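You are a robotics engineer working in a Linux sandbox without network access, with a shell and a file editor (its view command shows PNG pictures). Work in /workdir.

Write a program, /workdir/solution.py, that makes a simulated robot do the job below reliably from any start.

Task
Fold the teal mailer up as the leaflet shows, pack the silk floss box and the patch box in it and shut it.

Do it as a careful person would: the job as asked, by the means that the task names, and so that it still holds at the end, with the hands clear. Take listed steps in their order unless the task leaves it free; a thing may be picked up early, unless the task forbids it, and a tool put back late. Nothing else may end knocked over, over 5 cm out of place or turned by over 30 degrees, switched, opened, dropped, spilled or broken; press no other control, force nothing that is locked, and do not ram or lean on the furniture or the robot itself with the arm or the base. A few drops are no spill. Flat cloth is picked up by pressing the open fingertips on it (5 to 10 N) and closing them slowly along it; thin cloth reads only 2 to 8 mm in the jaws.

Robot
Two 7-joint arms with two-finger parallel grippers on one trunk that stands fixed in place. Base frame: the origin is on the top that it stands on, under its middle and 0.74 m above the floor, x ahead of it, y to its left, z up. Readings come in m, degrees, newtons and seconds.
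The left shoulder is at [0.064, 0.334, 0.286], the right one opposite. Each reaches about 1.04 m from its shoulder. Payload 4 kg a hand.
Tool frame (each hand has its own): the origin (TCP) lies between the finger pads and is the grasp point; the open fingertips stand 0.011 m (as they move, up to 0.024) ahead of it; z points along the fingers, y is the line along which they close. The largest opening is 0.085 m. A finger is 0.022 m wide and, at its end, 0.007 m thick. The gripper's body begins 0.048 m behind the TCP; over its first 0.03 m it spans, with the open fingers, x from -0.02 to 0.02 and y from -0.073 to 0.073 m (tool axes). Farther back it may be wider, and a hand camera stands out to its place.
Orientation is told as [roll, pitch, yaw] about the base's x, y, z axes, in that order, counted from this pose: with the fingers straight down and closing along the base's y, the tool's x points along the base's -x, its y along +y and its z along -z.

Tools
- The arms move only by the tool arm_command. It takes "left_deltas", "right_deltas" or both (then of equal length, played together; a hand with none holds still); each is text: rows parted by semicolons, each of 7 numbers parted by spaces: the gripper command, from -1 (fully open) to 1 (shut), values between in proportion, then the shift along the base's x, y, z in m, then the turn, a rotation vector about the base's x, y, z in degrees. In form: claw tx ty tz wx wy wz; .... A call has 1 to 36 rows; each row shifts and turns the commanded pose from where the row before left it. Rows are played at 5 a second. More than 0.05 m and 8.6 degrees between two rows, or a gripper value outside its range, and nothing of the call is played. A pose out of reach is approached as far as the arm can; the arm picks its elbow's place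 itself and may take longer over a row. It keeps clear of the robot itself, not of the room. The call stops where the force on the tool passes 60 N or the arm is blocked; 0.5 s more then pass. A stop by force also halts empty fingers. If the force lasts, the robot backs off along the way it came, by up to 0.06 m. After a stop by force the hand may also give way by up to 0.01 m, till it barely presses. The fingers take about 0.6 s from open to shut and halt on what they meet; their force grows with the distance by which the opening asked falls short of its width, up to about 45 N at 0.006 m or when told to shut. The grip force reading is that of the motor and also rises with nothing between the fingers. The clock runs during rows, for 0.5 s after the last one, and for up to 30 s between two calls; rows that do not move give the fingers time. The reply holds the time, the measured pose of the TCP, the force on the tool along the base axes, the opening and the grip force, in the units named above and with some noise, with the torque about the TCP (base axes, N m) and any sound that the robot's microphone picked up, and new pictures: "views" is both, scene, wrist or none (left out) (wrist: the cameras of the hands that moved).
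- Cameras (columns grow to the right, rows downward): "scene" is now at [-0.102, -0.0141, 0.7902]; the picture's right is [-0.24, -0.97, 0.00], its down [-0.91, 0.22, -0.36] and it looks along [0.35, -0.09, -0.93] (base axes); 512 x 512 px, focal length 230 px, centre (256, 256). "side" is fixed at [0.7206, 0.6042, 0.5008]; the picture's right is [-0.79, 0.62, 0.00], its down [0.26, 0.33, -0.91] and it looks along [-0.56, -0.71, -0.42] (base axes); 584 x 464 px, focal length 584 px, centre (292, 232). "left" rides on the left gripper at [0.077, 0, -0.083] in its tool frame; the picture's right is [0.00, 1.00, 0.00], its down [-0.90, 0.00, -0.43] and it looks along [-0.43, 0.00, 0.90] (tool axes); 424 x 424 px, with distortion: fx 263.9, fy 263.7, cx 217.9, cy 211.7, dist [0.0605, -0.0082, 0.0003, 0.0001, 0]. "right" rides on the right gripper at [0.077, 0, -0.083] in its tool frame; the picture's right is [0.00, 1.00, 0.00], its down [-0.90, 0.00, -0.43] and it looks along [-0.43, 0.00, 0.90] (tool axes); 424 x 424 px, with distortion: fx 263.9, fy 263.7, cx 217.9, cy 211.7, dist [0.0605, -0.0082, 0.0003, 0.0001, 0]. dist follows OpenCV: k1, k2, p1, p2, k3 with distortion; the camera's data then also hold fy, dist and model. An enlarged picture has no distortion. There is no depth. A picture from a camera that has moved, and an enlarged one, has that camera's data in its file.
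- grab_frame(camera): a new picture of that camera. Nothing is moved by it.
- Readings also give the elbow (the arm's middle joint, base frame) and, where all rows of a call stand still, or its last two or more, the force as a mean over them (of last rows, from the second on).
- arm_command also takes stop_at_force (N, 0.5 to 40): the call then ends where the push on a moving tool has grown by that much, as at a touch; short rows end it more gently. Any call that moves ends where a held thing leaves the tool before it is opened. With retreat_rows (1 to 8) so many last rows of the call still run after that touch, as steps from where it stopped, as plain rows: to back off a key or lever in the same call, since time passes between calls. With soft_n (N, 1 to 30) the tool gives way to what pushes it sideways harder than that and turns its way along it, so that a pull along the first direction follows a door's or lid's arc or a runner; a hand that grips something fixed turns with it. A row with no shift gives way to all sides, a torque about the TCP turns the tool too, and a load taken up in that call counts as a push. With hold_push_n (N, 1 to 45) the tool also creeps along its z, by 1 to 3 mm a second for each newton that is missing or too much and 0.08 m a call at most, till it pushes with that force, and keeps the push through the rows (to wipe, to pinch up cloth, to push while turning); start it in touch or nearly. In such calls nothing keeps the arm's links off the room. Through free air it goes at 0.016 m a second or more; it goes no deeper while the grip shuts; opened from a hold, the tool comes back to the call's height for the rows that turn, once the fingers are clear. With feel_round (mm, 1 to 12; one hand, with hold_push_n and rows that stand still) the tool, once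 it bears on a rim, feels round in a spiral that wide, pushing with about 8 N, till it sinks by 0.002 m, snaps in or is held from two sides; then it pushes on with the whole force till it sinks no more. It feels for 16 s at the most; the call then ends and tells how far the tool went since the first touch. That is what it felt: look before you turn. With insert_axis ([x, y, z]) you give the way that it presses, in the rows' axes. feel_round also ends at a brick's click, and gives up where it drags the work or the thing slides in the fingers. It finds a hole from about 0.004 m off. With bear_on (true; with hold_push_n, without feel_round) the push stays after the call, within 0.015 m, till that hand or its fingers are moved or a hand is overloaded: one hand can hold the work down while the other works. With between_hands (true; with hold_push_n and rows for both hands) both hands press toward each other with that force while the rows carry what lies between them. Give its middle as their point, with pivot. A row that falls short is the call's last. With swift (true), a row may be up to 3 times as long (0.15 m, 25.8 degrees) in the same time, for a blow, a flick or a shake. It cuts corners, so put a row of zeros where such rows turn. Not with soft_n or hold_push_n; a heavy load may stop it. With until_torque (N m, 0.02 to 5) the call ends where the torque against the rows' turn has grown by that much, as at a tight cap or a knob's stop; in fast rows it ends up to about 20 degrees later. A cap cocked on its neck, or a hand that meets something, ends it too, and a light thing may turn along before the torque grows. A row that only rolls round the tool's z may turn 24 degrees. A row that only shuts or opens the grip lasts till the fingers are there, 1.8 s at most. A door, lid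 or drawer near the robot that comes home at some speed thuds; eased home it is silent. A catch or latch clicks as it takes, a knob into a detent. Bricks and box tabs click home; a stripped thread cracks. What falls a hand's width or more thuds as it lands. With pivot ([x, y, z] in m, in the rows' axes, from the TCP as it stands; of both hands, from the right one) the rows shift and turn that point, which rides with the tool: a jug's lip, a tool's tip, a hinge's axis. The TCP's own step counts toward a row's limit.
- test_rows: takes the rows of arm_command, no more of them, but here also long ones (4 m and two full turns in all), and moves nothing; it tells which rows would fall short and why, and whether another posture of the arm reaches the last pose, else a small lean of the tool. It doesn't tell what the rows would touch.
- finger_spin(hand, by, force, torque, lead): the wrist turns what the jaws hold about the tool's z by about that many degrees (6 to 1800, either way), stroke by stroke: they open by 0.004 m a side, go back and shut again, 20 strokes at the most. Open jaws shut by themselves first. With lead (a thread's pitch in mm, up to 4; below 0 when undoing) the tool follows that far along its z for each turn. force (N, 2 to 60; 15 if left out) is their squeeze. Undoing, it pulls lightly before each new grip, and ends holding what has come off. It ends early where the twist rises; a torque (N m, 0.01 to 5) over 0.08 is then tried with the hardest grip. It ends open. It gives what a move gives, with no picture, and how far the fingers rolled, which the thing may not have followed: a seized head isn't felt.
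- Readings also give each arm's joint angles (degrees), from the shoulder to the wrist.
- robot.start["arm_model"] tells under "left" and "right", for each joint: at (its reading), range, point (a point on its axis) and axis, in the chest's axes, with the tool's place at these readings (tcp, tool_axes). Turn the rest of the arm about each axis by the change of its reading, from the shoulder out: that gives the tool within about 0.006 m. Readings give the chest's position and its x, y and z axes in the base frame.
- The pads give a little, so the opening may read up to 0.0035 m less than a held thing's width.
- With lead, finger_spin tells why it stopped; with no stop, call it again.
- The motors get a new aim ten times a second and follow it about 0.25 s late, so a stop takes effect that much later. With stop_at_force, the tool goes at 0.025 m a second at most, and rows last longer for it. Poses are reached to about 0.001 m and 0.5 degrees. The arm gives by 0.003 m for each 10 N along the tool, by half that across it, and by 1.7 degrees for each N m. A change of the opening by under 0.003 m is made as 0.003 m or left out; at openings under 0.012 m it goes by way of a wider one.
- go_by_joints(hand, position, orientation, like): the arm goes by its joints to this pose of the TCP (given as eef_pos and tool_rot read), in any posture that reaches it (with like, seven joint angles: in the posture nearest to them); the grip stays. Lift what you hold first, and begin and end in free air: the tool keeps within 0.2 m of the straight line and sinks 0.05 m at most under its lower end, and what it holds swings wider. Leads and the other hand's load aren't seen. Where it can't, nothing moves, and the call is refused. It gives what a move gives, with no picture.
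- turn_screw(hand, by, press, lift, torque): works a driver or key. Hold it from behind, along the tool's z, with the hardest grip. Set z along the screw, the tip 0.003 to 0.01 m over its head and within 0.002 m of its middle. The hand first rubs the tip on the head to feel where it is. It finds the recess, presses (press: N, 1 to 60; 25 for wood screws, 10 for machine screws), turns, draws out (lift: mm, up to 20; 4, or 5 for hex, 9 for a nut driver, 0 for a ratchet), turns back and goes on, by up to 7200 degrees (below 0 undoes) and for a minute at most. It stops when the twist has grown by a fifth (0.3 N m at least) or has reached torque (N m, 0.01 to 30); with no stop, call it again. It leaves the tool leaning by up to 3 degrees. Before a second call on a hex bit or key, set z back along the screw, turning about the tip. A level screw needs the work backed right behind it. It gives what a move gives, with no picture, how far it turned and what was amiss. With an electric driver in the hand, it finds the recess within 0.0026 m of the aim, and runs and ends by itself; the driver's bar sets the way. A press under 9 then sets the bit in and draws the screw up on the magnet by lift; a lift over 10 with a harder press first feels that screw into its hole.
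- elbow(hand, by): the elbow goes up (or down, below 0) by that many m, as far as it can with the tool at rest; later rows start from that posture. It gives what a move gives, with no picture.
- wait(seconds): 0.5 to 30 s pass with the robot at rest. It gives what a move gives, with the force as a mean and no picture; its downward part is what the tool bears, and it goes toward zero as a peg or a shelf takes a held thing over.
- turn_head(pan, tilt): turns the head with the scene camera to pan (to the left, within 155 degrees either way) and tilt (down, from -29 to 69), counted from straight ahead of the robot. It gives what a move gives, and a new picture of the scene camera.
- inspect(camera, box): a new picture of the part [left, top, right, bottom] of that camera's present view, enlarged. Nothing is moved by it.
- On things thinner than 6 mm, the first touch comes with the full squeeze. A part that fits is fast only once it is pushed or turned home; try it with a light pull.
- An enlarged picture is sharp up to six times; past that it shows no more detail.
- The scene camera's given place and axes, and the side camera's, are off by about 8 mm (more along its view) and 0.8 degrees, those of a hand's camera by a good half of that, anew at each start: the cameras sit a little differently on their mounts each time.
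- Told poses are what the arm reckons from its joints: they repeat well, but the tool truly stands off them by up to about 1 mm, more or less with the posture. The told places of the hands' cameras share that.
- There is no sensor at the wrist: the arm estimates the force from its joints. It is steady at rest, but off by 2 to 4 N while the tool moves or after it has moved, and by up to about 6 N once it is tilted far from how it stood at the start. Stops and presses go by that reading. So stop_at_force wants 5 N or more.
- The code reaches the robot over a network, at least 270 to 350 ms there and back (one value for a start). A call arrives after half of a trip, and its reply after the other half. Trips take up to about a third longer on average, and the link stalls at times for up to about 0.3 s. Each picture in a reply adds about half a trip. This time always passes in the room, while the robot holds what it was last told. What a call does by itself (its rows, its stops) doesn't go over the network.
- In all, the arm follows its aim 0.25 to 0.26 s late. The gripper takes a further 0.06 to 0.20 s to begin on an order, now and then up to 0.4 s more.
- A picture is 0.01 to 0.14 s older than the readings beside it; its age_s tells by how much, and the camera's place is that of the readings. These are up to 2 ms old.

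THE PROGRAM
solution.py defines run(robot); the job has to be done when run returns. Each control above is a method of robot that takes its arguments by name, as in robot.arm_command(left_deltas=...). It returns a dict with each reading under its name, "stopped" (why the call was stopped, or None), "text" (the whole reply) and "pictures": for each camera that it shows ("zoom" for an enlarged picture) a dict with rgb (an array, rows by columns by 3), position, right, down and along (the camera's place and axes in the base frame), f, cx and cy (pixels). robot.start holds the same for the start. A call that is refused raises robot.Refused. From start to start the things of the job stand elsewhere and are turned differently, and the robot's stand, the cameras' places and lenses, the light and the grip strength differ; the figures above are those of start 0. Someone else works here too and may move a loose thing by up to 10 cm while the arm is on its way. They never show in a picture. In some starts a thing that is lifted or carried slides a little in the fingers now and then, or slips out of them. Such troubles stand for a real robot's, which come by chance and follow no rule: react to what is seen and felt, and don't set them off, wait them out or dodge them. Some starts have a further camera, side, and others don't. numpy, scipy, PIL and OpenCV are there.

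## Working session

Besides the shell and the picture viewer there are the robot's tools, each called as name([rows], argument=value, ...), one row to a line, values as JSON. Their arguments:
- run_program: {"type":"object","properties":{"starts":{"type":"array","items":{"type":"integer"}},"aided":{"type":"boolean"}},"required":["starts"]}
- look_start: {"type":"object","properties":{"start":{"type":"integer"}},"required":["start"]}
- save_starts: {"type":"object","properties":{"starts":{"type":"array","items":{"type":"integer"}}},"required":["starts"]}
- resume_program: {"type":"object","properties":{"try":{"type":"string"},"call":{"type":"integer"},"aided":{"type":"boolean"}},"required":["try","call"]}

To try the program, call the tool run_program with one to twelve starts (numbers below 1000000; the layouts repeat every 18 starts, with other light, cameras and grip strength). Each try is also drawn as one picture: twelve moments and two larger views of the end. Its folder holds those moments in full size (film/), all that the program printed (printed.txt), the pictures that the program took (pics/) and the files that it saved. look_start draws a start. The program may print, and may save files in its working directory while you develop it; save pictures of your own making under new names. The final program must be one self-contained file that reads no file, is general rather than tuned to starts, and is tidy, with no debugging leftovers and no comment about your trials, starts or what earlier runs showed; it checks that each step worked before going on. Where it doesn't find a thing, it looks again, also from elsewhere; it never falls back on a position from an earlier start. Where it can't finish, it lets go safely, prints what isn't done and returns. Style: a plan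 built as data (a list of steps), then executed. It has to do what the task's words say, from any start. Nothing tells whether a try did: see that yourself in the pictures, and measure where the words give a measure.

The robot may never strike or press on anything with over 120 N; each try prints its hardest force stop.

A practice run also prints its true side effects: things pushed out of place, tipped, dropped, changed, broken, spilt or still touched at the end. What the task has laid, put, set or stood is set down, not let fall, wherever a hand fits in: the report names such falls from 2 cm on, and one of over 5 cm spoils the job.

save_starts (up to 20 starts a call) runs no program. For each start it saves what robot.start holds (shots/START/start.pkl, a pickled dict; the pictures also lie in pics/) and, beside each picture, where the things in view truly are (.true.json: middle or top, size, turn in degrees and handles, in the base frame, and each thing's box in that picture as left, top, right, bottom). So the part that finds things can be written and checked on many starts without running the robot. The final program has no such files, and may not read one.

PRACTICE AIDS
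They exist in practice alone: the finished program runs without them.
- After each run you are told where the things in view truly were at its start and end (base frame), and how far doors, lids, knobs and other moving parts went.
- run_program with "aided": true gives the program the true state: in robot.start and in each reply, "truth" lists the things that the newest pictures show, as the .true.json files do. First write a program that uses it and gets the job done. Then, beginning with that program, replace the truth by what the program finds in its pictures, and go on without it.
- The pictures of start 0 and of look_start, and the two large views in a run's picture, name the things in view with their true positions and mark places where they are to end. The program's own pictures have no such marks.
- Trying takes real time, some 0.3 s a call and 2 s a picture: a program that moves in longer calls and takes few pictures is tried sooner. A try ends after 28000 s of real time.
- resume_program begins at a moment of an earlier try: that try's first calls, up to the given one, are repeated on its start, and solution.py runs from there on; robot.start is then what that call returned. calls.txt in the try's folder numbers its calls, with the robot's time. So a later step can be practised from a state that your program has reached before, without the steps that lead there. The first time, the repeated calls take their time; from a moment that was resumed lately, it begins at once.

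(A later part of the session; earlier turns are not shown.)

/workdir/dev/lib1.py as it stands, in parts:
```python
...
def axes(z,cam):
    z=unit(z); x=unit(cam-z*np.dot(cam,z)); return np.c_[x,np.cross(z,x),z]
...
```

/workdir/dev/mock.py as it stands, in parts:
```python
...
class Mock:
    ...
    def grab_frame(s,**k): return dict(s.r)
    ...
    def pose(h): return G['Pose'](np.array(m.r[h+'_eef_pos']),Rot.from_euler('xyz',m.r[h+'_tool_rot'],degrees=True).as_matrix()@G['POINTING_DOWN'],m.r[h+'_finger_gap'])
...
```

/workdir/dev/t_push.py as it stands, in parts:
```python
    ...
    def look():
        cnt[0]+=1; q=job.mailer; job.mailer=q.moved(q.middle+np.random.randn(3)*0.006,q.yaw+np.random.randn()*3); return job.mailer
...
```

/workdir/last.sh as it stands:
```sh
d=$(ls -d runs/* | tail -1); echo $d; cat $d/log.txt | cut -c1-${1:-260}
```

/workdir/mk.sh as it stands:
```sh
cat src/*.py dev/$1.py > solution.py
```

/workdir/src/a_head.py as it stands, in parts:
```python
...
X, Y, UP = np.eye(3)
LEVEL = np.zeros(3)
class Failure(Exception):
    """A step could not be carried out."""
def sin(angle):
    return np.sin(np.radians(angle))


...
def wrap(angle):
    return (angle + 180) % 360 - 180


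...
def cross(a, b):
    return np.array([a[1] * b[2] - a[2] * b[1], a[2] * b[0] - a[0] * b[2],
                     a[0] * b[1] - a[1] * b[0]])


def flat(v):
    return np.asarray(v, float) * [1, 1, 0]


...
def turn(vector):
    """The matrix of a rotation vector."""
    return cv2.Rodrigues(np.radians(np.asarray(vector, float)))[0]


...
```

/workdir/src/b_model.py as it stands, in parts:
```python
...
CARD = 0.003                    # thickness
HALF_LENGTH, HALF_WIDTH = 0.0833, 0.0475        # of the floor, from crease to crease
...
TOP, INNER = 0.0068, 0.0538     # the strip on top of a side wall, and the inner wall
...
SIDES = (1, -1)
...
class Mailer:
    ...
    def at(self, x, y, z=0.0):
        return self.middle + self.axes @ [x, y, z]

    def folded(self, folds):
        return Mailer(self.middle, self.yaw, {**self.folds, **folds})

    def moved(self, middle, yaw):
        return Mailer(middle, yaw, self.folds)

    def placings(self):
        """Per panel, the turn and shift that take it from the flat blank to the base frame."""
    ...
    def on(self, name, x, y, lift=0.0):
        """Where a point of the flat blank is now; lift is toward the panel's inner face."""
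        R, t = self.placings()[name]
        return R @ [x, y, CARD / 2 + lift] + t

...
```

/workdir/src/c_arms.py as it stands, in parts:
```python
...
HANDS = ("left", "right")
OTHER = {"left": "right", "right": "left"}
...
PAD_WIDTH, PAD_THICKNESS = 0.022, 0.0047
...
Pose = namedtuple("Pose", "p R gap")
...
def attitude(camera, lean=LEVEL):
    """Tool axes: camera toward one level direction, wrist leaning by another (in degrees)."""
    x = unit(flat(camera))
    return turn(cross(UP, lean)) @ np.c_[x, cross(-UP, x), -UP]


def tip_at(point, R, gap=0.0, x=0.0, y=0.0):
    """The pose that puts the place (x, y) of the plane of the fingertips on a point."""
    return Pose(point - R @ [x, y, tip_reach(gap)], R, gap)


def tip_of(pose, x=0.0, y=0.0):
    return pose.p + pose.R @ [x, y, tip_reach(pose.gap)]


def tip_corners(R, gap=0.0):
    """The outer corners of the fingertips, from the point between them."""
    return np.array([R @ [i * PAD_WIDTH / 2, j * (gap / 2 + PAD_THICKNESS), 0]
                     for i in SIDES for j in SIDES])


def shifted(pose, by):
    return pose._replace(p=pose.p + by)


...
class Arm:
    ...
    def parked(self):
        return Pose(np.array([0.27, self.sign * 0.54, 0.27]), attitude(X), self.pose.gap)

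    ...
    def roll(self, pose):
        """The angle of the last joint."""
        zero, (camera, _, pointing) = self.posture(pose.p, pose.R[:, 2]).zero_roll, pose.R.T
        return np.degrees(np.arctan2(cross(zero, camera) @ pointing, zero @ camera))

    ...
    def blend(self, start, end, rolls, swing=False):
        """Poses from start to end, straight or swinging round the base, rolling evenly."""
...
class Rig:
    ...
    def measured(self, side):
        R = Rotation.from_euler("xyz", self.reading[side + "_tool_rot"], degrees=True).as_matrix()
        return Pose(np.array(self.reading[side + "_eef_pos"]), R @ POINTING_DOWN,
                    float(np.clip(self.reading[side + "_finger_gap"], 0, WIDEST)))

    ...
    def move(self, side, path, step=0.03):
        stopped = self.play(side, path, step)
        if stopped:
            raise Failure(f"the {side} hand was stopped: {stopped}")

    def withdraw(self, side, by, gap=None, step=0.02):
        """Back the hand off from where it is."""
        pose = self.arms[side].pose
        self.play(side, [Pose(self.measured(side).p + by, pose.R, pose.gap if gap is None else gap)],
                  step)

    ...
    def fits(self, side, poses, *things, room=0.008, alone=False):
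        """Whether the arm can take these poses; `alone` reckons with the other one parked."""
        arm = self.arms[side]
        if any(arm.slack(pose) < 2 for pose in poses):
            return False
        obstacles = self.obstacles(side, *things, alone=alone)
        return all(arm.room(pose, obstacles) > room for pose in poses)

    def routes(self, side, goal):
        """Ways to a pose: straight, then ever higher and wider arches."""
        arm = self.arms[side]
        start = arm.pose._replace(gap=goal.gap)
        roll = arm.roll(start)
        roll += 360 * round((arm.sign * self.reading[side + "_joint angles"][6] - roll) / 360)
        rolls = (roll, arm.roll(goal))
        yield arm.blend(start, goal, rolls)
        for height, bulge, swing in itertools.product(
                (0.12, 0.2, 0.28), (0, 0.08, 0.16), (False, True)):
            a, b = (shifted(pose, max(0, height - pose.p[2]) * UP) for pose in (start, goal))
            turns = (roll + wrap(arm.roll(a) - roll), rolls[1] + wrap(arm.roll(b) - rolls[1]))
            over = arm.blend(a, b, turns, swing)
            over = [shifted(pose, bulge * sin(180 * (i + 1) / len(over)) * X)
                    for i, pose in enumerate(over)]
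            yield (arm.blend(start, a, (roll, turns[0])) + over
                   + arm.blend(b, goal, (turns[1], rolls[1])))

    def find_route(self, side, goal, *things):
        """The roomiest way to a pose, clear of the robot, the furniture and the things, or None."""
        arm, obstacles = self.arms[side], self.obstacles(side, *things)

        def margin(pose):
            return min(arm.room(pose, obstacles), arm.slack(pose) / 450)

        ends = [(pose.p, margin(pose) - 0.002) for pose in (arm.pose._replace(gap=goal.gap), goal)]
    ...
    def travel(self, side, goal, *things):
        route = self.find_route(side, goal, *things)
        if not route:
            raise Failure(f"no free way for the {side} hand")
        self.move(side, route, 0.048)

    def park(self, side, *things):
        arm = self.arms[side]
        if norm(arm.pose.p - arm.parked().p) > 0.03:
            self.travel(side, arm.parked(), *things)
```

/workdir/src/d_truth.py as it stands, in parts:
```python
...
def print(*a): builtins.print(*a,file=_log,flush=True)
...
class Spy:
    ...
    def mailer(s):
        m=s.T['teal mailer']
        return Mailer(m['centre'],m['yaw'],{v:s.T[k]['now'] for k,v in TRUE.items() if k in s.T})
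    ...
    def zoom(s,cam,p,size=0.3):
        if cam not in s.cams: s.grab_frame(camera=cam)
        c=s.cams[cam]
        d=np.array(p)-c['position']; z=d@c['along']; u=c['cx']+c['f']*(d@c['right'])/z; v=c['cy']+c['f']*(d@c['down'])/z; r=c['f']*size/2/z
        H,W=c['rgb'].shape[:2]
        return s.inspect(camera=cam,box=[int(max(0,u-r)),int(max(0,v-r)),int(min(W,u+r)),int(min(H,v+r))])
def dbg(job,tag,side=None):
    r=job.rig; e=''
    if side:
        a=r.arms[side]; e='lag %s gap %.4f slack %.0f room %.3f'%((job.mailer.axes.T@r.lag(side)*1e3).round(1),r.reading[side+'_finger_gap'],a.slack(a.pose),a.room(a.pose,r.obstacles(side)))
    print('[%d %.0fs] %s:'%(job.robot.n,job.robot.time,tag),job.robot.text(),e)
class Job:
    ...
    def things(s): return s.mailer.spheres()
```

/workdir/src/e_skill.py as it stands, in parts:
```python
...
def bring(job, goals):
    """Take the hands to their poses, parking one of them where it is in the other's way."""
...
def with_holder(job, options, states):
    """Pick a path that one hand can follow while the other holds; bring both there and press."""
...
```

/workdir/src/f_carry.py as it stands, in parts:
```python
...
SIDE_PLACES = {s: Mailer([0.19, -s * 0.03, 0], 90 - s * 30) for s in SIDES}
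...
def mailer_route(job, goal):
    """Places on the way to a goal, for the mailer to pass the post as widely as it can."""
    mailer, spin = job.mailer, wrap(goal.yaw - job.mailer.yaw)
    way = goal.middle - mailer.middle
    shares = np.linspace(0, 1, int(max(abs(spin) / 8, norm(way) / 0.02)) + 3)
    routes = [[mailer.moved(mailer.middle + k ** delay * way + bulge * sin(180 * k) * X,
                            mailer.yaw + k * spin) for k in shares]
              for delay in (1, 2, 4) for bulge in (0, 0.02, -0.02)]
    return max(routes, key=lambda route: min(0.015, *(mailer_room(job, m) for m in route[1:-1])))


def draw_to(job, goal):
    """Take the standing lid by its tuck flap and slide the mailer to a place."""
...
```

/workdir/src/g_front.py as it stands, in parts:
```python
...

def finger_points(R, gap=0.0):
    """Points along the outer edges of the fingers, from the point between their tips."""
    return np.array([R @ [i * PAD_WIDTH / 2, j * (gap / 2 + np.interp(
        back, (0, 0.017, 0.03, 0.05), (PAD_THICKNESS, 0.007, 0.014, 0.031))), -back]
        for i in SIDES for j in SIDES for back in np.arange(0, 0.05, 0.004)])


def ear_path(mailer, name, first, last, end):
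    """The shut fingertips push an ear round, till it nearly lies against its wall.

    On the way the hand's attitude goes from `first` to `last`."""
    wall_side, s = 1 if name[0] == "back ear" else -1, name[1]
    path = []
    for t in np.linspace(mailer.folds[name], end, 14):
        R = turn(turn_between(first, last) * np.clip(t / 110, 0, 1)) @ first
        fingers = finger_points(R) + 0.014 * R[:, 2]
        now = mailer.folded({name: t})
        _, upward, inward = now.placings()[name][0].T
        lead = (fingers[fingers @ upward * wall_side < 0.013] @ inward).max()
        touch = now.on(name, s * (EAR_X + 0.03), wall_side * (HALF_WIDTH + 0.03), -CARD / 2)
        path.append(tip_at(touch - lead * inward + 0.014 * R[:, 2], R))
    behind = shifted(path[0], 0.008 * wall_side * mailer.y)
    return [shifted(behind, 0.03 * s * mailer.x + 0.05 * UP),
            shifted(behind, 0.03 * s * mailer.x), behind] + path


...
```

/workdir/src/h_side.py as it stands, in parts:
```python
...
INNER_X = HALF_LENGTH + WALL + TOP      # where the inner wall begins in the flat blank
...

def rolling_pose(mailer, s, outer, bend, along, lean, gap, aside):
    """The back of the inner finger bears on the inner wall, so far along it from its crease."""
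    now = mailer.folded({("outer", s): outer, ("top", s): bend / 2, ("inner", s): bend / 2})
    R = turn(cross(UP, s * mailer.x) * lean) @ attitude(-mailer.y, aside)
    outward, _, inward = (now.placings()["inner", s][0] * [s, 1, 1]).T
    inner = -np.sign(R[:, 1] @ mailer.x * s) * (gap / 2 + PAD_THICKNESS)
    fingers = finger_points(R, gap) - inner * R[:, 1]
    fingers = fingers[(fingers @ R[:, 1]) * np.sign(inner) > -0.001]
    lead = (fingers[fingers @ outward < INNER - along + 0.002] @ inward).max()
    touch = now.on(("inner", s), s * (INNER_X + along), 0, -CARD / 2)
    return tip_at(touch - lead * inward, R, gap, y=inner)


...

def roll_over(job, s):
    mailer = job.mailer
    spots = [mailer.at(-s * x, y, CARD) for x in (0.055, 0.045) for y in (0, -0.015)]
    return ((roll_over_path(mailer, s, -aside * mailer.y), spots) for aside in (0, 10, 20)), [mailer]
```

```bash
cd /workdir && python3 - <<'EOF'
s=open('src/g_front.py').read()
a=s.index('def finger_points('); b=s.index('def ear_path(')
s=s[:a]+'''def finger_points(R, gap=0.0, fingers=SIDES):
    """Points along the edges of the fingers, from the point between their tips."""
    backs = np.arange(0, 0.05, 0.004)
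    thick = np.interp(backs, (0, 0.017, 0.03, 0.05), (PAD_THICKNESS, 0.007, 0.014, 0.031))
    return np.array([R @ [i * PAD_WIDTH / 2, j * (gap / 2 + out), -back] for i in SIDES
                     for j in fingers for back, out in [(0, 0), *zip(backs, thick)]])


'''+s[b:]
open('src/g_front.py','w').write(s)
s=open('src/h_side.py').read()
a=s.index('def rolling_pose('); b=s.index('def roll_over(')
s=s[:a]+'''def rolling_pose(mailer, s, outer, top, inner, along, lean, gap, aside):
    """The finger nearer the middle bears on the inner wall, so far along it from its crease."""
    now = mailer.folded({("outer", s): outer, ("top", s): top, ("inner", s): inner})
    R = turn(cross(UP, s * mailer.x) * lean) @ attitude(-mailer.y, aside)
    outward, _, inward = (now.placings()["inner", s][0] * [s, 1, 1]).T
    finger = -np.sign(R[:, 1] @ mailer.x * s)
    middle = finger * (gap + PAD_THICKNESS) / 2
    points = finger_points(R, gap, [finger]) - middle * R[:, 1]
    lead = (points[points @ outward < INNER - along + 0.002] @ inward).max()
    touch = now.on(("inner", s), s * (INNER_X + along), 0, -CARD / 2)
    return tip_at(touch - lead * inward, R, gap, y=middle)


def roll_over_path(mailer, s, aside):
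    bent = mailer.folds["inner", s]
    stages = ((0, 0, bent, 0.040, 30, 0), (10, 3, bent + 6, 0.036, 30, 0),
              (25, 6, bent + 13, 0.034, 30, 0), (40, 9, 40, 0.030, 30, 0),
              (55, 10, 42, 0.025, 25, 0), (70, 10, 42, 0.020, 15, 0), (85, 10, 42, 0.015, 8, 0),
              (92, 15, 45, 0.013, 5, 0.015), (92, 35, 47, 0.014, 0, 0.03),
              (92, 55, 48, 0.016, 0, 0.03), (92, 75, 50, 0.019, 0, 0.03),
              (90, 88, 55, 0.026, 0, 0.03))
    path = [rolling_pose(mailer, s, *stage, aside) for stage in stages]
    low = tip_of(path[0])[2] + tip_corners(path[0].R)[:, 2].min()
    path[0] = shifted(path[0], max(0, 0.001 - low) * UP)
    return [shifted(path[0], 0.025 * s * mailer.x + up * UP) for up in (0.04, 0)] + path


'''+s[b:]
open('src/h_side.py','w').write(s)
EOF
cat > dev/e14.py <<'EOF'
def run(robot):
    job=Job(robot); rig=job.rig; job.table_edge=0.28
    job.robot.grab_frame(camera='side'); m=job.look(); dbg(job,'start')
    for h in HANDS: rig.arms[h].pose=rig.arms[h].pose._replace(gap=0)
    s=-1
    side,path=with_holder(job,*roll_over(job,s)); n=len(path)
    rig.move(side,path[1:8],0.012); dbg(job,'roll',side)
    for k in range(8,n):
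        rig.move(side,path[k:k+1],0.008);  dbg(job,'roll',side)
    job.robot.zoom('side',m.at(s*0.1,0,0.05),0.3)
    R=path[-1].R
    def go(x,z,g,n=2,tag=''):
        rig.move(side,[tip_at(m.at(s*x,0,z),R,g)]*n,0.002); dbg(job,'x %.3f z %.3f g %.3f F %s grip %.0f'%(x,z,g,m.axes.T@rig.reading[side+'_contact_force'],rig.reading[side+'_grip_force']),side)
    print(m.axes.T@(tip_of(rig.measured(side))-m.middle))
    go(0.076,0.03,0.02); go(0.079,0.025,0.013); go(0.080,0.022,0.006,3); print([l for l in rig.heard.split('\n') if 'click' in l])
    job.robot.zoom('side',m.at(s*0.1,0,0.05),0.3)
    rig.withdraw(side,0*UP,0.03); dbg(job,'open',side); rig.withdraw(side,0.07*UP); job.robot.zoom('side',m.at(s*0.1,0,0.05),0.3); dbg(job,'end')
EOF
sh mk.sh e14
```

```text
(no output)
```

resume_program(try="035_start9", call=109, aided=true)

```text
start 9: the program crashed; ended at 247 s after 1 calls; force stops 0; side effects: none; picture: runs/038_start9/film.png
truly, at the start (base frame, m): teal mailer middle [0.107, 0.148, 0.002], turned -175.0 degrees; silk floss box middle [0.166, -0.272, 0.008], turned -117.0 degrees; teal mailer inside top [0.107, 0.144, 0.003], turned -175.0 degrees; patch box middle [0.184, 0.39, 0.008], turned -107.0 degrees; teal mailer left inner wall middle [0.281, 0.162, 0.002], turned to -0.0 degrees (shut 90.0, open 0.0); teal mailer left wall top middle [0.25, 0.159, 0.002], turned to -0.0 degrees (shut 90.0, open 0.0); teal mailer left back ear middle [0.213, 0.082, 0.002], turned to 0.0 degrees (shut 90.0, open 0.0); teal mailer left outer wall middle [0.219, 0.157, 0.002], turned to -0.0 degrees (shut 90.0, open 0.0); teal mailer left lid wing middle [0.211, 0.006, 0.002], turned to 0.0 degrees (shut 90.0, open 0.0); teal mailer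 left front ear middle [0.201, 0.23, 0.002], turned to -0.0 degrees (shut 90.0, open 0.0); teal mailer back wall middle [0.113, 0.072, 0.002], turned to -0.0 degrees (shut 90.0, open 0.0)
truly, at the end (base frame, m): teal mailer middle [0.177, 0.03, 0.002], turned 116.0 degrees; silk floss box middle [0.166, -0.272, 0.008], turned -117.0 degrees; teal mailer inside top [0.174, 0.029, 0.003], turned 116.0 degrees; patch box middle [0.184, 0.39, 0.008], turned -107.0 degrees; teal mailer left front ear middle [0.247, -0.026, 0.034], turned to 87.3 degrees (shut 90.0, open 0.0); teal mailer left outer wall middle [0.226, -0.071, 0.002], turned to -0.0 degrees (shut 90.0, open 0.0); teal mailer left back ear middle [0.176, -0.061, 0.035], turned to 85.3 degrees (shut 90.0, open 0.0); teal mailer left wall top middle [0.239, -0.099, 0.002], turned to 0.3 degrees (shut 90.0, open 0.0); teal mailer left inner wall middle [0.252, -0.125, 0.012], turned to 22.3 degrees (shut 90.0, open 0.0); teal mailer left lid wing middle [0.134, -0.093, 0.094], turned to 0.3 degrees (shut 90.0, open 0.0); teal mailer front wall middle [0.23, 0.056, 0.028], turned to 67.7 degrees (shut 90.0, open 0.0); teal mailer back wall middle [0.123, 0.005, 0.027], turned to 64.3 degrees (shut 90.0, open 0.0); teal mailer lid middle [0.094, -0.009, 0.095], turned to 0.5 degrees (shut 90.0, open 0.0); teal mailer tuck flap middle [0.078, -0.017, 0.161], turned to 27.8 degrees (shut 90.0, open 0.0); teal mailer right front ear middle [0.19, 0.147, 0.025], turned to -13.7 degrees (shut 90.0, open 0.0); teal mailer right back ear middle [0.08, 0.095, 0.026], turned to -0.9 degrees (shut 90.0, open 0.0)
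truly, parts that move: teal mailer left inner wall turns from 90 (shut) to 0 (open) degrees: -0 at the start, -0 to 49.8 on the way, 22.3 at the end; teal mailer left wall top turns from 90 (shut) to 0 (open) degrees: -0 at the start, -0.4 to 13.7 on the way, 0.3 at the end; teal mailer left back ear turns from 90 (shut) to 0 (open) degrees: 0 at the start, 0 to 85.3 on the way, 85.3 at the end; teal mailer left outer wall turns from 90 (shut) to 0 (open) degrees: -0 at the start, -0 to 0.1 on the way, -0 at the end; teal mailer left lid wing turns from 90 (shut) to 0 (open) degrees: 0 at the start, 0 to 0.3 on the way, 0.3 at the end; teal mailer left front ear turns from 90 (shut) to 0 (open) degrees: -0 at the start, -0 to 87.4 on the way, 87.3 at the end; teal mailer back wall turns from 90 (shut) to 0 (open) degrees: -0 at the start, -0 to 64.3 on the way, 64.3 at the end; teal mailer right back ear turns from 90 (shut) to 0 (open) degrees: -0.9 at the start, -0.9 to -0.9 on the way, -0.9 at the end
Traceback (most recent call last):
  File "solution.py", line 1023, in run
    side,path=with_holder(job,*roll_over(job,s)); n=len(path)
              ~~~~~~~~~~~^^^^^^^^^^^^^^^^^^^^^^^
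  File "solution.py", line 736, in with_holder
    bring(job, {OTHER[side]: shifted(hold, 0.03 * UP), side: path[0]})
    ~~~~~^^^^^^^^^^^^^^^^^^^^^^^^^^^^^^^^^^^^^^^^^^^^^^^^^^^^^^^^^^^^^
  File "solution.py", line 678, in bring
    rig.park(OTHER[side], things)
    ~~~~~~~~^^^^^^^^^^^^^^^^^^^^^
  File "solution.py", line 469, in park
    self.travel(side, arm.parked(), *things)
    ~~~~~~~~~~~^^^^^^^^^^^^^^^^^^^^^^^^^^^^^
  File "solution.py", line 463, in travel
    raise Failure(f"no free way for the {side} hand")
<run_path>.Failure: no free way for the right hand
```

```bash
cd /workdir && sh last.sh 300 | sed 's/fe+=-14//; s/tuck=28//'
```

```text
runs/038_start9
[1 246s] start: front=68 back=64   fe-=87 be-=85 i-=22 | [0.177, 0.03, 0.002] 116  
hold left [ 0.055  -0.015   0.0051] [-0.17  0.   -0.98] [-0.9 -0.4  0.2] work [-0.2212 -0.      0.0433] [-0.22  0.45 -0.87]
TIGHT right -0.016 [ 0.2401 -0.0636  0.0672] [ 0.27 -0.54  0.27]
```

```bash
cd /workdir && python3 - <<'EOF'
s=open('src/c_arms.py').read()
s=s.replace('''                   + arm.blend(b, goal, (turns[1], rolls[1])))
''','''                   + arm.blend(b, goal, (turns[1], rolls[1])))
        chance = np.random.default_rng(0)
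        for _ in range(150):
            a, b = (Pose(pose.p - chance.uniform(0.02, 0.2) * pose.R[:, 2] + chance.normal(0, 0.04, 3),
                         turn(chance.normal(0, 12, 3)) @ pose.R, goal.gap) for pose in (start, goal))
            turns = (roll + wrap(arm.roll(a) - roll), rolls[1] + wrap(arm.roll(b) - rolls[1]))
            yield (arm.blend(start, a, (roll, turns[0])) + arm.blend(a, b, turns, chance.random() < 0.5)
                   + arm.blend(b, goal, (turns[1], rolls[1])))
''')
open('src/c_arms.py','w').write(s)
s=open('src/e_skill.py').read()
s=s.replace('''        rig.park(OTHER[side], things)
        rig.travel(side, goals[side], things)''','''        rig.park_both(things)
        rig.travel(side, goals[side], things)''')
open('src/e_skill.py','w').write(s)
s=open('src/c_arms.py').read()
s=s.rstrip()+'''

    def park_both(self, *things):
        first = next((side for side in HANDS
                      if self.find_route(side, self.arms[side].parked(), *things)), "left")
        self.park(first, *things)
        self.park(OTHER[first], *things)


'''
open('src/c_arms.py','w').write(s)
EOF
sh mk.sh e14
```

```text
(no output)
```

resume_program(try="035_start9", call=109, aided=true)

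```text
start 9: the program ran to its end; ended at 297 s after 22 calls; force stops 0; side effects: gift mailer is still touched; picture: runs/039_start9/film.png
truly, at the start (base frame, m): teal mailer middle [0.107, 0.148, 0.002], turned -175.0 degrees; silk floss box middle [0.166, -0.272, 0.008], turned -117.0 degrees; teal mailer inside top [0.107, 0.144, 0.003], turned -175.0 degrees; patch box middle [0.184, 0.39, 0.008], turned -107.0 degrees; teal mailer left inner wall middle [0.281, 0.162, 0.002], turned to -0.0 degrees (shut 90.0, open 0.0); teal mailer left wall top middle [0.25, 0.159, 0.002], turned to -0.0 degrees (shut 90.0, open 0.0); teal mailer left back ear middle [0.213, 0.082, 0.002], turned to 0.0 degrees (shut 90.0, open 0.0); teal mailer left outer wall middle [0.219, 0.157, 0.002], turned to -0.0 degrees (shut 90.0, open 0.0); teal mailer left lid wing middle [0.211, 0.006, 0.002], turned to 0.0 degrees (shut 90.0, open 0.0); teal mailer left front ear middle [0.201, 0.23, 0.002], turned to -0.0 degrees (shut 90.0, open 0.0); teal mailer back wall middle [0.113, 0.072, 0.002], turned to -0.0 degrees (shut 90.0, open 0.0)
truly, at the end (base frame, m): teal mailer middle [0.177, 0.03, 0.002], turned 116.0 degrees; silk floss box middle [0.166, -0.272, 0.008], turned -117.0 degrees; teal mailer inside top [0.174, 0.028, 0.003], turned 116.0 degrees; patch box middle [0.184, 0.39, 0.008], turned -107.0 degrees; teal mailer left inner wall middle [0.218, -0.055, 0.064], turned to 75.0 degrees (shut 90.0, open 0.0); teal mailer right front ear middle [0.19, 0.147, 0.025], turned to -13.7 degrees (shut 90.0, open 0.0); teal mailer front wall middle [0.23, 0.055, 0.028], turned to 67.8 degrees (shut 90.0, open 0.0); teal mailer right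 outer wall middle [0.129, 0.131, 0.002], turned to 0.1 degrees (shut 90.0, open 0.0); teal mailer left wall top middle [0.229, -0.078, 0.05], turned to 28.7 degrees (shut 90.0, open 0.0); teal mailer right back ear middle [0.08, 0.095, 0.026], turned to -0.9 degrees (shut 90.0, open 0.0); teal mailer left back ear middle [0.176, -0.061, 0.035], turned to 84.9 degrees (shut 90.0, open 0.0); teal mailer left front ear middle [0.248, -0.027, 0.034], turned to 84.2 degrees (shut 90.0, open 0.0); teal mailer back wall middle [0.123, 0.004, 0.027], turned to 64.4 degrees (shut 90.0, open 0.0); teal mailer left lid wing middle [0.135, -0.093, 0.095], turned to 0.3 degrees (shut 90.0, open 0.0); teal mailer right wall top middle [0.115, 0.16, 0.002], turned to 0.0 degrees (shut 90.0, open 0.0); teal mailer left outer wall middle [0.221, -0.061, 0.024], turned to 51.4 degrees (shut 90.0, open 0.0)
truly, parts that move: teal mailer left inner wall turns from 90 (shut) to 0 (open) degrees: -0 at the start, -0 to 134.6 on the way, 75 at the end; teal mailer left wall top turns from 90 (shut) to 0 (open) degrees: -0 at the start, -0 to 58.2 on the way, 28.7 at the end; teal mailer left back ear turns from 90 (shut) to 0 (open) degrees: 0 at the start, 0 to 90.1 on the way, 84.9 at the end; teal mailer left outer wall turns from 90 (shut) to 0 (open) degrees: -0 at the start, -0 to 90.5 on the way, 51.4 at the end; teal mailer left lid wing turns from 90 (shut) to 0 (open) degrees: 0 at the start, 0 to 0.3 on the way, 0.3 at the end; teal mailer left front ear turns from 90 (shut) to 0 (open) degrees: -0 at the start, -0 to 90 on the way, 84.2 at the end; teal mailer back wall turns from 90 (shut) to 0 (open) degrees: -0 at the start, -0 to 64.4 on the way, 64.4 at the end; teal mailer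 front wall turns from 90 (shut) to 0 (open) degrees: 67.7 at the start, 67.6 to 67.8 on the way, 67.8 at the end
```

```bash
cd /workdir && sh last.sh 300 | sed 's/fe+=-14//; s/tuck=28//'
```

```text
runs/039_start9
[1 246s] start: front=68 back=64   fe-=87 be-=85 i-=22 | [0.177, 0.03, 0.002] 116  
hold left [ 0.055  -0.015   0.0051] [-0.17  0.   -0.98] [-0.9 -0.4  0.2] work [-0.2212 -0.      0.0433] [-0.22  0.45 -0.87]
[8 278s] roll: front=68 back=64 ?  fe-=87 be-=85 o-=58 t-=14 i-=60 | [0.177, 0.03, 0.002] 116  lag [-0.5  0.4  0.7] gap 0.0000 slack 10 room 0.050
[9 279s] roll: front=68 back=64 ?  fe-=87 be-=85 o-=68 t-=13 i-=69 | [0.177, 0.03, 0.002] 116  lag [-0.5  0.6  0.6] gap 0.0000 slack 15 room 0.022
[10 281s] roll: front=68 back=64 ?  fe-=87 be-=85 o-=75 t-=13 i-=74 | [0.177, 0.03, 0.002] 116  lag [-0.9  0.4  1.2] gap 0.0149 slack 15 room 0.017
[11 283s] roll: front=68 back=64 ?  fe-=87 be-=85 o-=79 t-=12 i-=84 | [0.177, 0.03, 0.002] 116  lag [-0.1  0.   0.7] gap 0.0300 slack 18 room 0.011
[12 284s] roll: front=68 back=64 ?  fe-=87 be-=86 o-=82 t-=12 i-=96 | [0.177, 0.03, 0.002] 116  lag [-0.6 -0.1  0.5] gap 0.0300 slack 17 room 0.008
[13 285s] roll: front=68 back=64 ?  fe-=87 be-=86 o-=84 t-=11 i-=113 | [0.177, 0.03, 0.002] 116  lag [-0.8  0.9 -0.3] gap 0.0300 slack 15 room 0.009
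[14 286s] roll: front=68 back=64 ?  fe-=88 be-=88 o-=88 t-=10 i-=128 | [0.177, 0.03, 0.002] 116  lag [-0.3  0.   0.4] gap 0.0300 slack 13 room 0.014
[-0.0759 -0.      0.0402]
[16 289s] x 0.076 z 0.030 g 0.020 F [ 3.1392 -0.8635  5.8   ] grip 2: front=68 back=64 ?  fe-=90 be-=90 o-=90 t-=19 i-=135 | [0.177, 0.03, 0.002] 116  lag [1.1 0.1 1.5] gap 0.0208 slack 11 room 0.011
[17 290s] x 0.079 z 0.025 g 0.013 F [ 3.8954 -0.4535  7.1   ] grip 5: front=68 back=64 ?  fe-=90 be-=90 o-=90 t-=44 i-=126 | [0.177, 0.03, 0.002] 116  lag [ 1.  -0.   2.4] gap 0.0140 slack 10 room 0.012
[18 292s] x 0.080 z 0.022 g 0.006 F [ 0.5043 -1.2473  9.5   ] grip 20: front=68 back=64 ?  fe-=90 be-=90 o-=90 t-=57 i-=122 | [0.177, 0.03, 0.002] 116  lag [-0.1  0.2  3.1] gap 0.0092 slack 9 room 0.012
[]
[20 294s] open: front=68 back=64 ?  fe-=89 be-=89 o-=89 t-=46 i-=116 | [0.177, 0.03, 0.002] 116  lag [-0.4  0.4 -0.1] gap 0.0305 slack 10 room 0.013
[22 296s] end: front=68 back=64 ?  fe-=84 be-=85 o-=51 t-=29 i-=75 | [0.177, 0.03, 0.002] 116  
```

```bash
cd /workdir && cat > dev/e13.py <<'EOF'
def run(robot):
    job=Job(robot); rig=job.rig; job.table_edge=0.28
    job.robot.grab_frame(camera='side'); m=job.look(); dbg(job,'start')
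    s=-1; side='right'; R=rig.arms[side].pose.R
    def go(x,z,g,n=2,tag=''):
        rig.move(side,[tip_at(m.at(s*x,0,z),R,g)]*n,0.002); dbg(job,'x %.3f z %.3f g %.3f F %s grip %.0f'%(x,z,g,(m.axes.T@rig.reading[side+'_contact_force']).round(),rig.reading[side+'_grip_force']),side)
    print(m.axes.T@(tip_of(rig.measured(side))-m.middle))
    go(0.081,0.036,0.004,3)
    for z in (0.031,0.027,0.023,0.019,0.015,0.011,0.007): go(0.081,z,0.004)
    print([l for l in rig.heard.split('\n') if 'click' in l])
    rig.withdraw(side,0*UP,0.03); dbg(job,'open',side); rig.withdraw(side,0.07*UP); job.robot.zoom('side',m.at(s*0.1,0,0.05),0.3); dbg(job,'end')
EOF
sh mk.sh e13
```

```text
(no output)
```

resume_program(try="039_start9", call=125, aided=true)

```text
start 9: the program ran to its end; ended at 307 s after 12 calls; force stops 0; side effects: gift mailer is still touched; picture: runs/040_start9/film.png
truly, at the start (base frame, m): teal mailer middle [0.107, 0.148, 0.002], turned -175.0 degrees; silk floss box middle [0.166, -0.272, 0.008], turned -117.0 degrees; teal mailer inside top [0.107, 0.144, 0.003], turned -175.0 degrees; patch box middle [0.184, 0.39, 0.008], turned -107.0 degrees; teal mailer left inner wall middle [0.281, 0.162, 0.002], turned to -0.0 degrees (shut 90.0, open 0.0); teal mailer left wall top middle [0.25, 0.159, 0.002], turned to -0.0 degrees (shut 90.0, open 0.0); teal mailer left back ear middle [0.213, 0.082, 0.002], turned to 0.0 degrees (shut 90.0, open 0.0); teal mailer left outer wall middle [0.219, 0.157, 0.002], turned to -0.0 degrees (shut 90.0, open 0.0); teal mailer left lid wing middle [0.211, 0.006, 0.002], turned to 0.0 degrees (shut 90.0, open 0.0); teal mailer left front ear middle [0.201, 0.23, 0.002], turned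 to -0.0 degrees (shut 90.0, open 0.0); teal mailer back wall middle [0.113, 0.072, 0.002], turned to -0.0 degrees (shut 90.0, open 0.0)
truly, at the end (base frame, m): teal mailer middle [0.178, 0.029, 0.002], turned 116.0 degrees; silk floss box middle [0.166, -0.272, 0.008], turned -117.0 degrees; teal mailer inside top [0.175, 0.027, 0.003], turned 116.0 degrees; patch box middle [0.184, 0.39, 0.008], turned -107.0 degrees; teal mailer left inner wall middle [0.218, -0.054, 0.061], turned to 75.5 degrees (shut 90.0, open 0.0); teal mailer left wall top middle [0.23, -0.078, 0.05], turned to 36.5 degrees (shut 90.0, open 0.0); teal mailer right front ear middle [0.191, 0.146, 0.025], turned to -13.7 degrees (shut 90.0, open 0.0); teal mailer front wall middle [0.231, 0.054, 0.028], turned to 67.9 degrees (shut 90.0, open 0.0); teal mailer right outer wall middle [0.13, 0.129, 0.002], turned to 0.4 degrees (shut 90.0, open 0.0); teal mailer left front ear middle [0.249, -0.029, 0.034], turned to 83.1 degrees (shut 90.0, open 0.0); teal mailer left back ear middle [0.177, -0.063, 0.035], turned to 84.6 degrees (shut 90.0, open 0.0); teal mailer left outer wall middle [0.222, -0.062, 0.024], turned to 51.8 degrees (shut 90.0, open 0.0); teal mailer right back ear middle [0.081, 0.093, 0.026], turned to -0.8 degrees (shut 90.0, open 0.0); teal mailer left lid wing middle [0.136, -0.094, 0.095], turned to 0.3 degrees (shut 90.0, open 0.0); teal mailer back wall middle [0.124, 0.003, 0.027], turned to 64.5 degrees (shut 90.0, open 0.0); teal mailer right wall top middle [0.116, 0.158, 0.002], turned to 0.0 degrees (shut 90.0, open 0.0)
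truly, parts that move: teal mailer left inner wall turns from 90 (shut) to 0 (open) degrees: -0 at the start, -0 to 134.6 on the way, 75.5 at the end; teal mailer left wall top turns from 90 (shut) to 0 (open) degrees: -0 at the start, -0 to 65.5 on the way, 36.5 at the end; teal mailer left back ear turns from 90 (shut) to 0 (open) degrees: 0 at the start, 0 to 90.1 on the way, 84.6 at the end; teal mailer left outer wall turns from 90 (shut) to 0 (open) degrees: -0 at the start, -0 to 90.6 on the way, 51.8 at the end; teal mailer left lid wing turns from 90 (shut) to 0 (open) degrees: 0 at the start, 0 to 0.3 on the way, 0.3 at the end; teal mailer left front ear turns from 90 (shut) to 0 (open) degrees: -0 at the start, -0 to 90.1 on the way, 83.1 at the end; teal mailer back wall turns from 90 (shut) to 0 (open) degrees: -0 at the start, -0 to 64.5 on the way, 64.5 at the end; teal mailer front wall turns from 90 (shut) to 0 (open) degrees: 67.7 at the start, 67.6 to 67.9 on the way, 67.9 at the end
```

```bash
cd /workdir && sh last.sh 300 | sed 's/fe+=-14//; s/tuck=28//'
```

```text
runs/040_start9
[1 289s] start: front=68 back=64  fe-=90 be-=90 o-=90 t-=20 i-=134 | [0.177, 0.03, 0.002] 116  
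[-0.0746  0.0003  0.0316]
[2 292s] x 0.081 z 0.036 g 0.004 F [ 7. -3. -7.] grip 26: front=68 back=64  fe-=90 be-=90 o-=91 t-=49 i-=126 | [0.178, 0.029, 0.002] 116  lag [ 0.3  0.2 -4.2] gap 0.0108 slack 11 room 0.014
[3 293s] x 0.081 z 0.031 g 0.004 F [ 3. -0.  7.] grip 22: front=68 back=64  fe-=90 be-=90 o-=90 t-=58 i-=121 | [0.178, 0.029, 0.002] 116  lag [-0.7 -0.  -0.1] gap 0.0092 slack 10 room 0.013
[4 295s] x 0.081 z 0.027 g 0.004 F [ 2.  1. 16.] grip 21: front=68 back=64  fe-=90 be-=90 o-=90 t-=60 i-=120 | [0.178, 0.029, 0.002] 116  lag [-0.8  0.   3.7] gap 0.0092 slack 10 room 0.012
[5 296s] x 0.081 z 0.023 g 0.004 F [ 2.  2. 24.] grip 22: front=68 back=64  fe-=90 be-=90 o-=90 t-=61 i-=119 | [0.178, 0.029, 0.001] 116  lag [-0.6 -0.3  6.2] gap 0.0092 slack 9 room 0.012
[6 298s] x 0.081 z 0.019 g 0.004 F [ 1.  2. 25.] grip 22: front=68 back=64  fe-=90 be-=90 o-=90 t-=61 i-=118 | [0.178, 0.029, 0.001] 116  lag [-0.8 -0.7  6.7] gap 0.0092 slack 8 room 0.011
[7 300s] x 0.081 z 0.015 g 0.004 F [ 0.  1. 25.] grip 21: front=68 back=64  fe-=90 be-=90 o-=90 t-=62 i-=117 | [0.178, 0.029, 0.001] 116  lag [-0.6 -1.   7. ] gap 0.0092 slack 7 room 0.010
[8 301s] x 0.081 z 0.011 g 0.004 F [ 1.  1. 25.] grip 21: front=68 back=64  fe-=90 be-=90 o-=90 t-=64 i-=116 | [0.178, 0.029, 0.001] 116  lag [-1.  -1.1  6.7] gap 0.0092 slack 6 room 0.010
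[9 303s] x 0.081 z 0.007 g 0.004 F [ 1. -0. 25.] grip 22: front=68 back=64  fe-=89 be-=89 o-=90 t-=66 i-=114 | [0.178, 0.029, 0.001] 116  lag [-1.1 -1.5  6.5] gap 0.0092 slack 6 room 0.010
[]
[10 305s] open: front=68 back=64  fe-=89 be-=89 o-=89 t-=55 i-=113 | [0.178, 0.029, 0.002] 116  lag [-1.7  0.5 -1.8] gap 0.0305 slack 7 room 0.010
[12 306s] end: front=68 back=64  fe-=83 be-=85 o-=52 t-=36 i-=76 | [0.178, 0.029, 0.002] 116  
```

```bash
cd /workdir && python3 - <<'EOF'
s=open('src/h_side.py').read()
a=s.index('    stages = ((0, 0, bent'); b=s.index('    path = [rolling_pose')
s=s[:a]+'''    stages = ((0, 0, bent, 0.040, 30, 0), (10, 3, bent + 6, 0.036, 30, 0),
              (25, 6, bent + 13, 0.036, 30, 0), (40, 9, 40, 0.037, 30, 0),
              (58, 10, 42, 0.038, 30, 0), (78, 10, 42, 0.039, 25, 0),
              (58, 5, 30, 0.039, 30, 0), (32, 0, 15, 0.036, 33, 0), (30, 0, 15, 0.013, 35, 0),
              (55, 3, 26, 0.012, 25, 0), (75, 4, 28, 0.012, 12, 0), (92, 5, 30, 0.012, 5, 0),
              (93, 20, 40, 0.012, 5, 0.015), (93, 40, 40, 0.013, 0, 0.03),
              (93, 60, 40, 0.015, 0, 0.03), (92, 80, 42, 0.017, 0, 0.03),
              (90, 90, 50, 0.022, 0, 0.03))
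'''+s[b:]
open('src/h_side.py','w').write(s)
s=open('dev/e14.py').read()
s=s.replace("rig.move(side,path[1:8],0.012); dbg(job,'roll',side)\n    for k in range(8,n):","rig.move(side,path[1:8],0.012); dbg(job,'roll',side)\n    rig.move(side,path[8:11],0.012); dbg(job,'back',side)\n    for k in range(11,n):")
open('dev/e14.py','w').write(s)
EOF
sh mk.sh e14
```

```text
(no output)
```

resume_program(try="035_start9", call=109, aided=true)

```text
start 9: the program ran to its end; ended at 307 s after 26 calls; force stops 0; side effects: gift mailer is still touched; picture: runs/041_start9/film.png
truly, at the start (base frame, m): teal mailer middle [0.107, 0.148, 0.002], turned -175.0 degrees; silk floss box middle [0.166, -0.272, 0.008], turned -117.0 degrees; teal mailer inside top [0.107, 0.144, 0.003], turned -175.0 degrees; patch box middle [0.184, 0.39, 0.008], turned -107.0 degrees; teal mailer left inner wall middle [0.281, 0.162, 0.002], turned to -0.0 degrees (shut 90.0, open 0.0); teal mailer left wall top middle [0.25, 0.159, 0.002], turned to -0.0 degrees (shut 90.0, open 0.0); teal mailer left back ear middle [0.213, 0.082, 0.002], turned to 0.0 degrees (shut 90.0, open 0.0); teal mailer left outer wall middle [0.219, 0.157, 0.002], turned to -0.0 degrees (shut 90.0, open 0.0); teal mailer left lid wing middle [0.211, 0.006, 0.002], turned to 0.0 degrees (shut 90.0, open 0.0); teal mailer left front ear middle [0.201, 0.23, 0.002], turned to -0.0 degrees (shut 90.0, open 0.0); teal mailer back wall middle [0.113, 0.072, 0.002], turned to -0.0 degrees (shut 90.0, open 0.0)
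truly, at the end (base frame, m): teal mailer middle [0.178, 0.029, 0.002], turned 116.0 degrees; silk floss box middle [0.166, -0.272, 0.008], turned -117.0 degrees; teal mailer inside top [0.174, 0.027, 0.003], turned 116.0 degrees; patch box middle [0.184, 0.39, 0.008], turned -107.0 degrees; teal mailer left inner wall middle [0.216, -0.052, 0.068], turned to 46.8 degrees (shut 90.0, open 0.0); teal mailer right front ear middle [0.192, 0.146, 0.024], turned to -13.3 degrees (shut 90.0, open 0.0); teal mailer right outer wall middle [0.129, 0.13, 0.002], turned to 0.1 degrees (shut 90.0, open 0.0); teal mailer front wall middle [0.232, 0.055, 0.027], turned to 64.3 degrees (shut 90.0, open 0.0); teal mailer left wall top middle [0.227, -0.074, 0.052], turned to 50.1 degrees (shut 90.0, open 0.0); teal mailer right back ear middle [0.08, 0.093, 0.026], turned to -0.8 degrees (shut 90.0, open 0.0); teal mailer back wall middle [0.123, 0.003, 0.027], turned to 63.6 degrees (shut 90.0, open 0.0); teal mailer right wall top middle [0.115, 0.159, 0.002], turned to 0.0 degrees (shut 90.0, open 0.0); teal mailer left front ear middle [0.25, -0.027, 0.035], turned to 85.4 degrees (shut 90.0, open 0.0); teal mailer left back ear middle [0.176, -0.063, 0.035], turned to 85.3 degrees (shut 90.0, open 0.0); teal mailer left lid wing middle [0.134, -0.095, 0.094], turned to 0.3 degrees (shut 90.0, open 0.0); teal mailer left outer wall middle [0.221, -0.061, 0.025], turned to 55.5 degrees (shut 90.0, open 0.0)
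truly, parts that move: teal mailer left inner wall turns from 90 (shut) to 0 (open) degrees: -0 at the start, -0 to 88.3 on the way, 46.8 at the end; teal mailer left wall top turns from 90 (shut) to 0 (open) degrees: -0 at the start, -0 to 90.6 on the way, 50.1 at the end; teal mailer left back ear turns from 90 (shut) to 0 (open) degrees: 0 at the start, 0 to 111 on the way, 85.3 at the end; teal mailer left outer wall turns from 90 (shut) to 0 (open) degrees: -0 at the start, -0 to 99.1 on the way, 55.5 at the end; teal mailer left lid wing turns from 90 (shut) to 0 (open) degrees: 0 at the start, 0 to 0.3 on the way, 0.3 at the end; teal mailer left front ear turns from 90 (shut) to 0 (open) degrees: -0 at the start, -0 to 116.9 on the way, 85.4 at the end; teal mailer back wall turns from 90 (shut) to 0 (open) degrees: -0 at the start, -0 to 64.3 on the way, 63.6 at the end; teal mailer front wall turns from 90 (shut) to 0 (open) degrees: 67.7 at the start, 63.8 to 67.9 on the way, 64.3 at the end
```

```bash
cd /workdir && sh last.sh 300 | sed 's/fe+=-14//; s/tuck=28//'
```

```text
runs/041_start9
[1 246s] start: front=68 back=64   fe-=87 be-=85 i-=22 | [0.177, 0.03, 0.002] 116  
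hold left [ 0.055  -0.015   0.0051] [-0.17  0.   -0.98] [-0.9 -0.4  0.2] work [-0.2212 -0.      0.0433] [-0.22  0.45 -0.87]
[8 278s] roll: front=68 back=64 ?  fe-=87 be-=85 o-=82 t-=7 i-=36 | [0.177, 0.03, 0.002] 116  lag [-0.4  0.8  0.4] gap 0.0000 slack 9 room 0.046
[9 282s] back: front=68 back=64 ?  fe-=87 be-=85 o-=38 i-=24 | [0.177, 0.03, 0.002] 116  lag [-0.9  0.8 -0.2] gap 0.0000 slack 7 room 0.046
[10 285s] roll: front=68 back=64 ?  fe-=87 be-=85 o-=56 t-=2 i-=26 | [0.177, 0.03, 0.002] 116  lag [-0.   0.1  0.7] gap 0.0000 slack 6 room 0.099
[11 286s] roll: front=68 back=64 ?  fe-=87 be-=85 o-=77 t-=3 i-=26 | [0.177, 0.03, 0.002] 116  lag [-0.8  0.  -0.6] gap 0.0000 slack 11 room 0.049
[12 288s] roll: front=68 back=64 ?  fe-=92 be-=92 o-=91 t-=6 i-=31 | [0.177, 0.03, 0.002] 116  lag [-0.   0.1  0.6] gap 0.0000 slack 16 room 0.015
[13 290s] roll: front=68 back=64 ?  fe-=108 be-=106 o-=97 t-=9 i-=36 | [0.177, 0.03, 0.002] 116  lag [-0.6 -0.1  0.5] gap 0.0149 slack 15 room 0.016
[14 291s] roll: front=67 back=64 ?  fe-=116 be-=111 o-=99 t-=14 i-=49 | [0.177, 0.03, 0.002] 116  lag [-0.  -0.1  1.7] gap 0.0300 slack 18 room 0.011
[15 292s] roll: front=67 back=64 ?  fe-=116 be-=111 o-=99 t-=37 i-=51 | [0.177, 0.03, 0.002] 116  lag [-0.2 -0.2  2.2] gap 0.0300 slack 17 room 0.008
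[16 293s] roll: front=68 back=64 ?  fe-=117 be-=111 o-=99 t-=70 i-=42 | [0.177, 0.03, 0.002] 116  lag [ 0.1 -0.4  2.7] gap 0.0300 slack 15 room 0.010
[17 295s] roll: front=67 back=64 ?  fe-=116 be-=108 o-=98 t-=74 i-=36 | [0.177, 0.03, 0.002] 116  lag [ 5.4 -0.4  8.7] gap 0.0321 slack 14 room 0.014
[-0.0714 -0.0003  0.0525]
   ! 19 ['stopped in row 5 (right hand): the held thing left the tool; the commanded pose is now the measured one']
[20 299s] x 0.076 z 0.030 g 0.020 F [-1.0303  0.1687  3.3   ] grip 2: front=64 back=64 ? fe+=-13 fe-=89 be-=89 o-=89 t-=91 i-=67 | [0.177, 0.03, 0.002] 116  lag [-0.1 -0.2  0.6] gap 0.0208 slack 11 room 0.011
[21 301s] x 0.079 z 0.025 g 0.013 F [-0.1514  1.7427 14.2   ] grip 16: front=64 back=64 ? fe+=-13 fe-=89 be-=89 o-=89 t-=86 i-=80 | [0.177, 0.03, 0.002] 116  lag [ 1.4 -0.   5. ] gap 0.0167 slack 10 room 0.012
[22 302s] x 0.080 z 0.022 g 0.006 F [ 0.0392  5.0989 23.    ] grip 41: front=64 back=64 ? fe+=-13 fe-=89 be-=89 o-=89 t-=80 i-=88 | [0.177, 0.03, 0.002] 116  lag [ 1.4 -0.3  8.4] gap 0.0151 slack 9 room 0.012
[]
[24 304s] open: front=64 back=64 ? fe+=-13 fe-=88 be-=88 o-=87 t-=74 i-=79 | [0.177, 0.03, 0.002] 116  lag [ 0.  -0.4  0.4] gap 0.0300 slack 11 room 0.013
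[26 306s] end: front=64 back=64 ? fe+=-13 fe-=85 be-=85 o-=56 t-=50 i-=47 | [0.178, 0.029, 0.002] 116  
```

```bash
cd /workdir && python3 - <<'EOF'
s=open('src/f_carry.py').read()
s=s.replace('''    routes = [[mailer.moved(mailer.middle + k ** delay * way + bulge * sin(180 * k) * X,
                            mailer.yaw + k * spin) for k in shares]''','''    routes = [[mailer.moved(mailer.middle + k ** delay * way + bulge * sin(180 * k) * X,
                            mailer.yaw + k * spin)
               .folded({"back": np.interp(k, (0, 1), (mailer.folds["back"], 97))}) for k in shares]''')
s=s.rstrip()+'''


def right_front_wall(job):
    """Pinching the front wall in an upright hand stands it up straight."""
    rig, mailer = job.rig, job.mailer
    leaning = mailer.on("front", 0, -HALF_WIDTH - 0.04)
    for side, facing in itertools.product(HANDS, SIDES):
        R = attitude(facing * mailer.x, 4 * mailer.y)
        around = tip_at(flat(leaning) + 0.022 * UP, R, 0.045)
        shut = tip_at(mailer.at(0, -HALF_WIDTH, 0.02), R)
        above = shifted(around, 0.06 * UP)
        if rig.fits(side, [above, around, shut], alone=True):
            bring(job, {side: above})
            rig.move(side, [around])
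            rig.move(side, [shut] * 4)
            dbg(job,'pinched',side) #DBG
            rig.withdraw(side, LEVEL, 0.035)
            rig.withdraw(side, 0.06 * UP)
            return
    raise Failure("no hand can reach the front wall")


'''
open('src/f_carry.py','w').write(s)
EOF
cat > dev/e15.py <<'EOF'
def run(robot):
    job=Job(robot); rig=job.rig; job.table_edge=0.28
    job.robot.grab_frame(camera='side'); m=job.look(); dbg(job,'start')
    for h in HANDS: rig.arms[h].pose=rig.arms[h].pose._replace(gap=0)
    rig.park_both(job.things())
    right_front_wall(job); job.robot.zoom('side',m.at(0,0,0.05),0.4); m=job.look(); dbg(job,'front')
    draw_to(job,SIDE_PLACES[-1]); job.robot.zoom('side',m.at(0,0,0.05),0.4); m=job.look(); dbg(job,'drawn')
    for h in HANDS: rig.arms[h].pose=rig.arms[h].pose._replace(gap=0)
    s=-1
    side,path=with_holder(job,*roll_over(job,s)); n=len(path)
    rig.move(side,path[1:8],0.012); dbg(job,'roll',side)
    rig.move(side,path[8:13],0.012); dbg(job,'back',side)
    for k in range(13,n):
        rig.move(side,path[k:k+1],0.008);  dbg(job,'roll',side)
    job.robot.zoom('side',m.at(s*0.1,0,0.05),0.3)
    R=path[-1].R
    def go(x,z,g,n=2,tag=''):
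        rig.move(side,[tip_at(m.at(s*x,0,z),R,g)]*n,0.002); dbg(job,'x %.3f z %.3f g %.3f F %s grip %.0f'%(x,z,g,(m.axes.T@rig.reading[side+'_contact_force']).round(),rig.reading[side+'_grip_force']),side)
    print(m.axes.T@(tip_of(rig.measured(side))-m.middle))
    go(0.072,0.02,0.032); go(0.076,0.021,0.02); go(0.079,0.023,0.013); go(0.080,0.024,0.006,3); print([l for l in rig.heard.split('\n') if 'click' in l])
    job.robot.zoom('side',m.at(s*0.1,0,0.05),0.3)
    rig.withdraw(side,0*UP,0.03); dbg(job,'open',side); rig.withdraw(side,0.07*UP); job.robot.zoom('side',m.at(s*0.1,0,0.05),0.3); dbg(job,'end')
EOF
sh mk.sh e15
```

```text
(no output)
```

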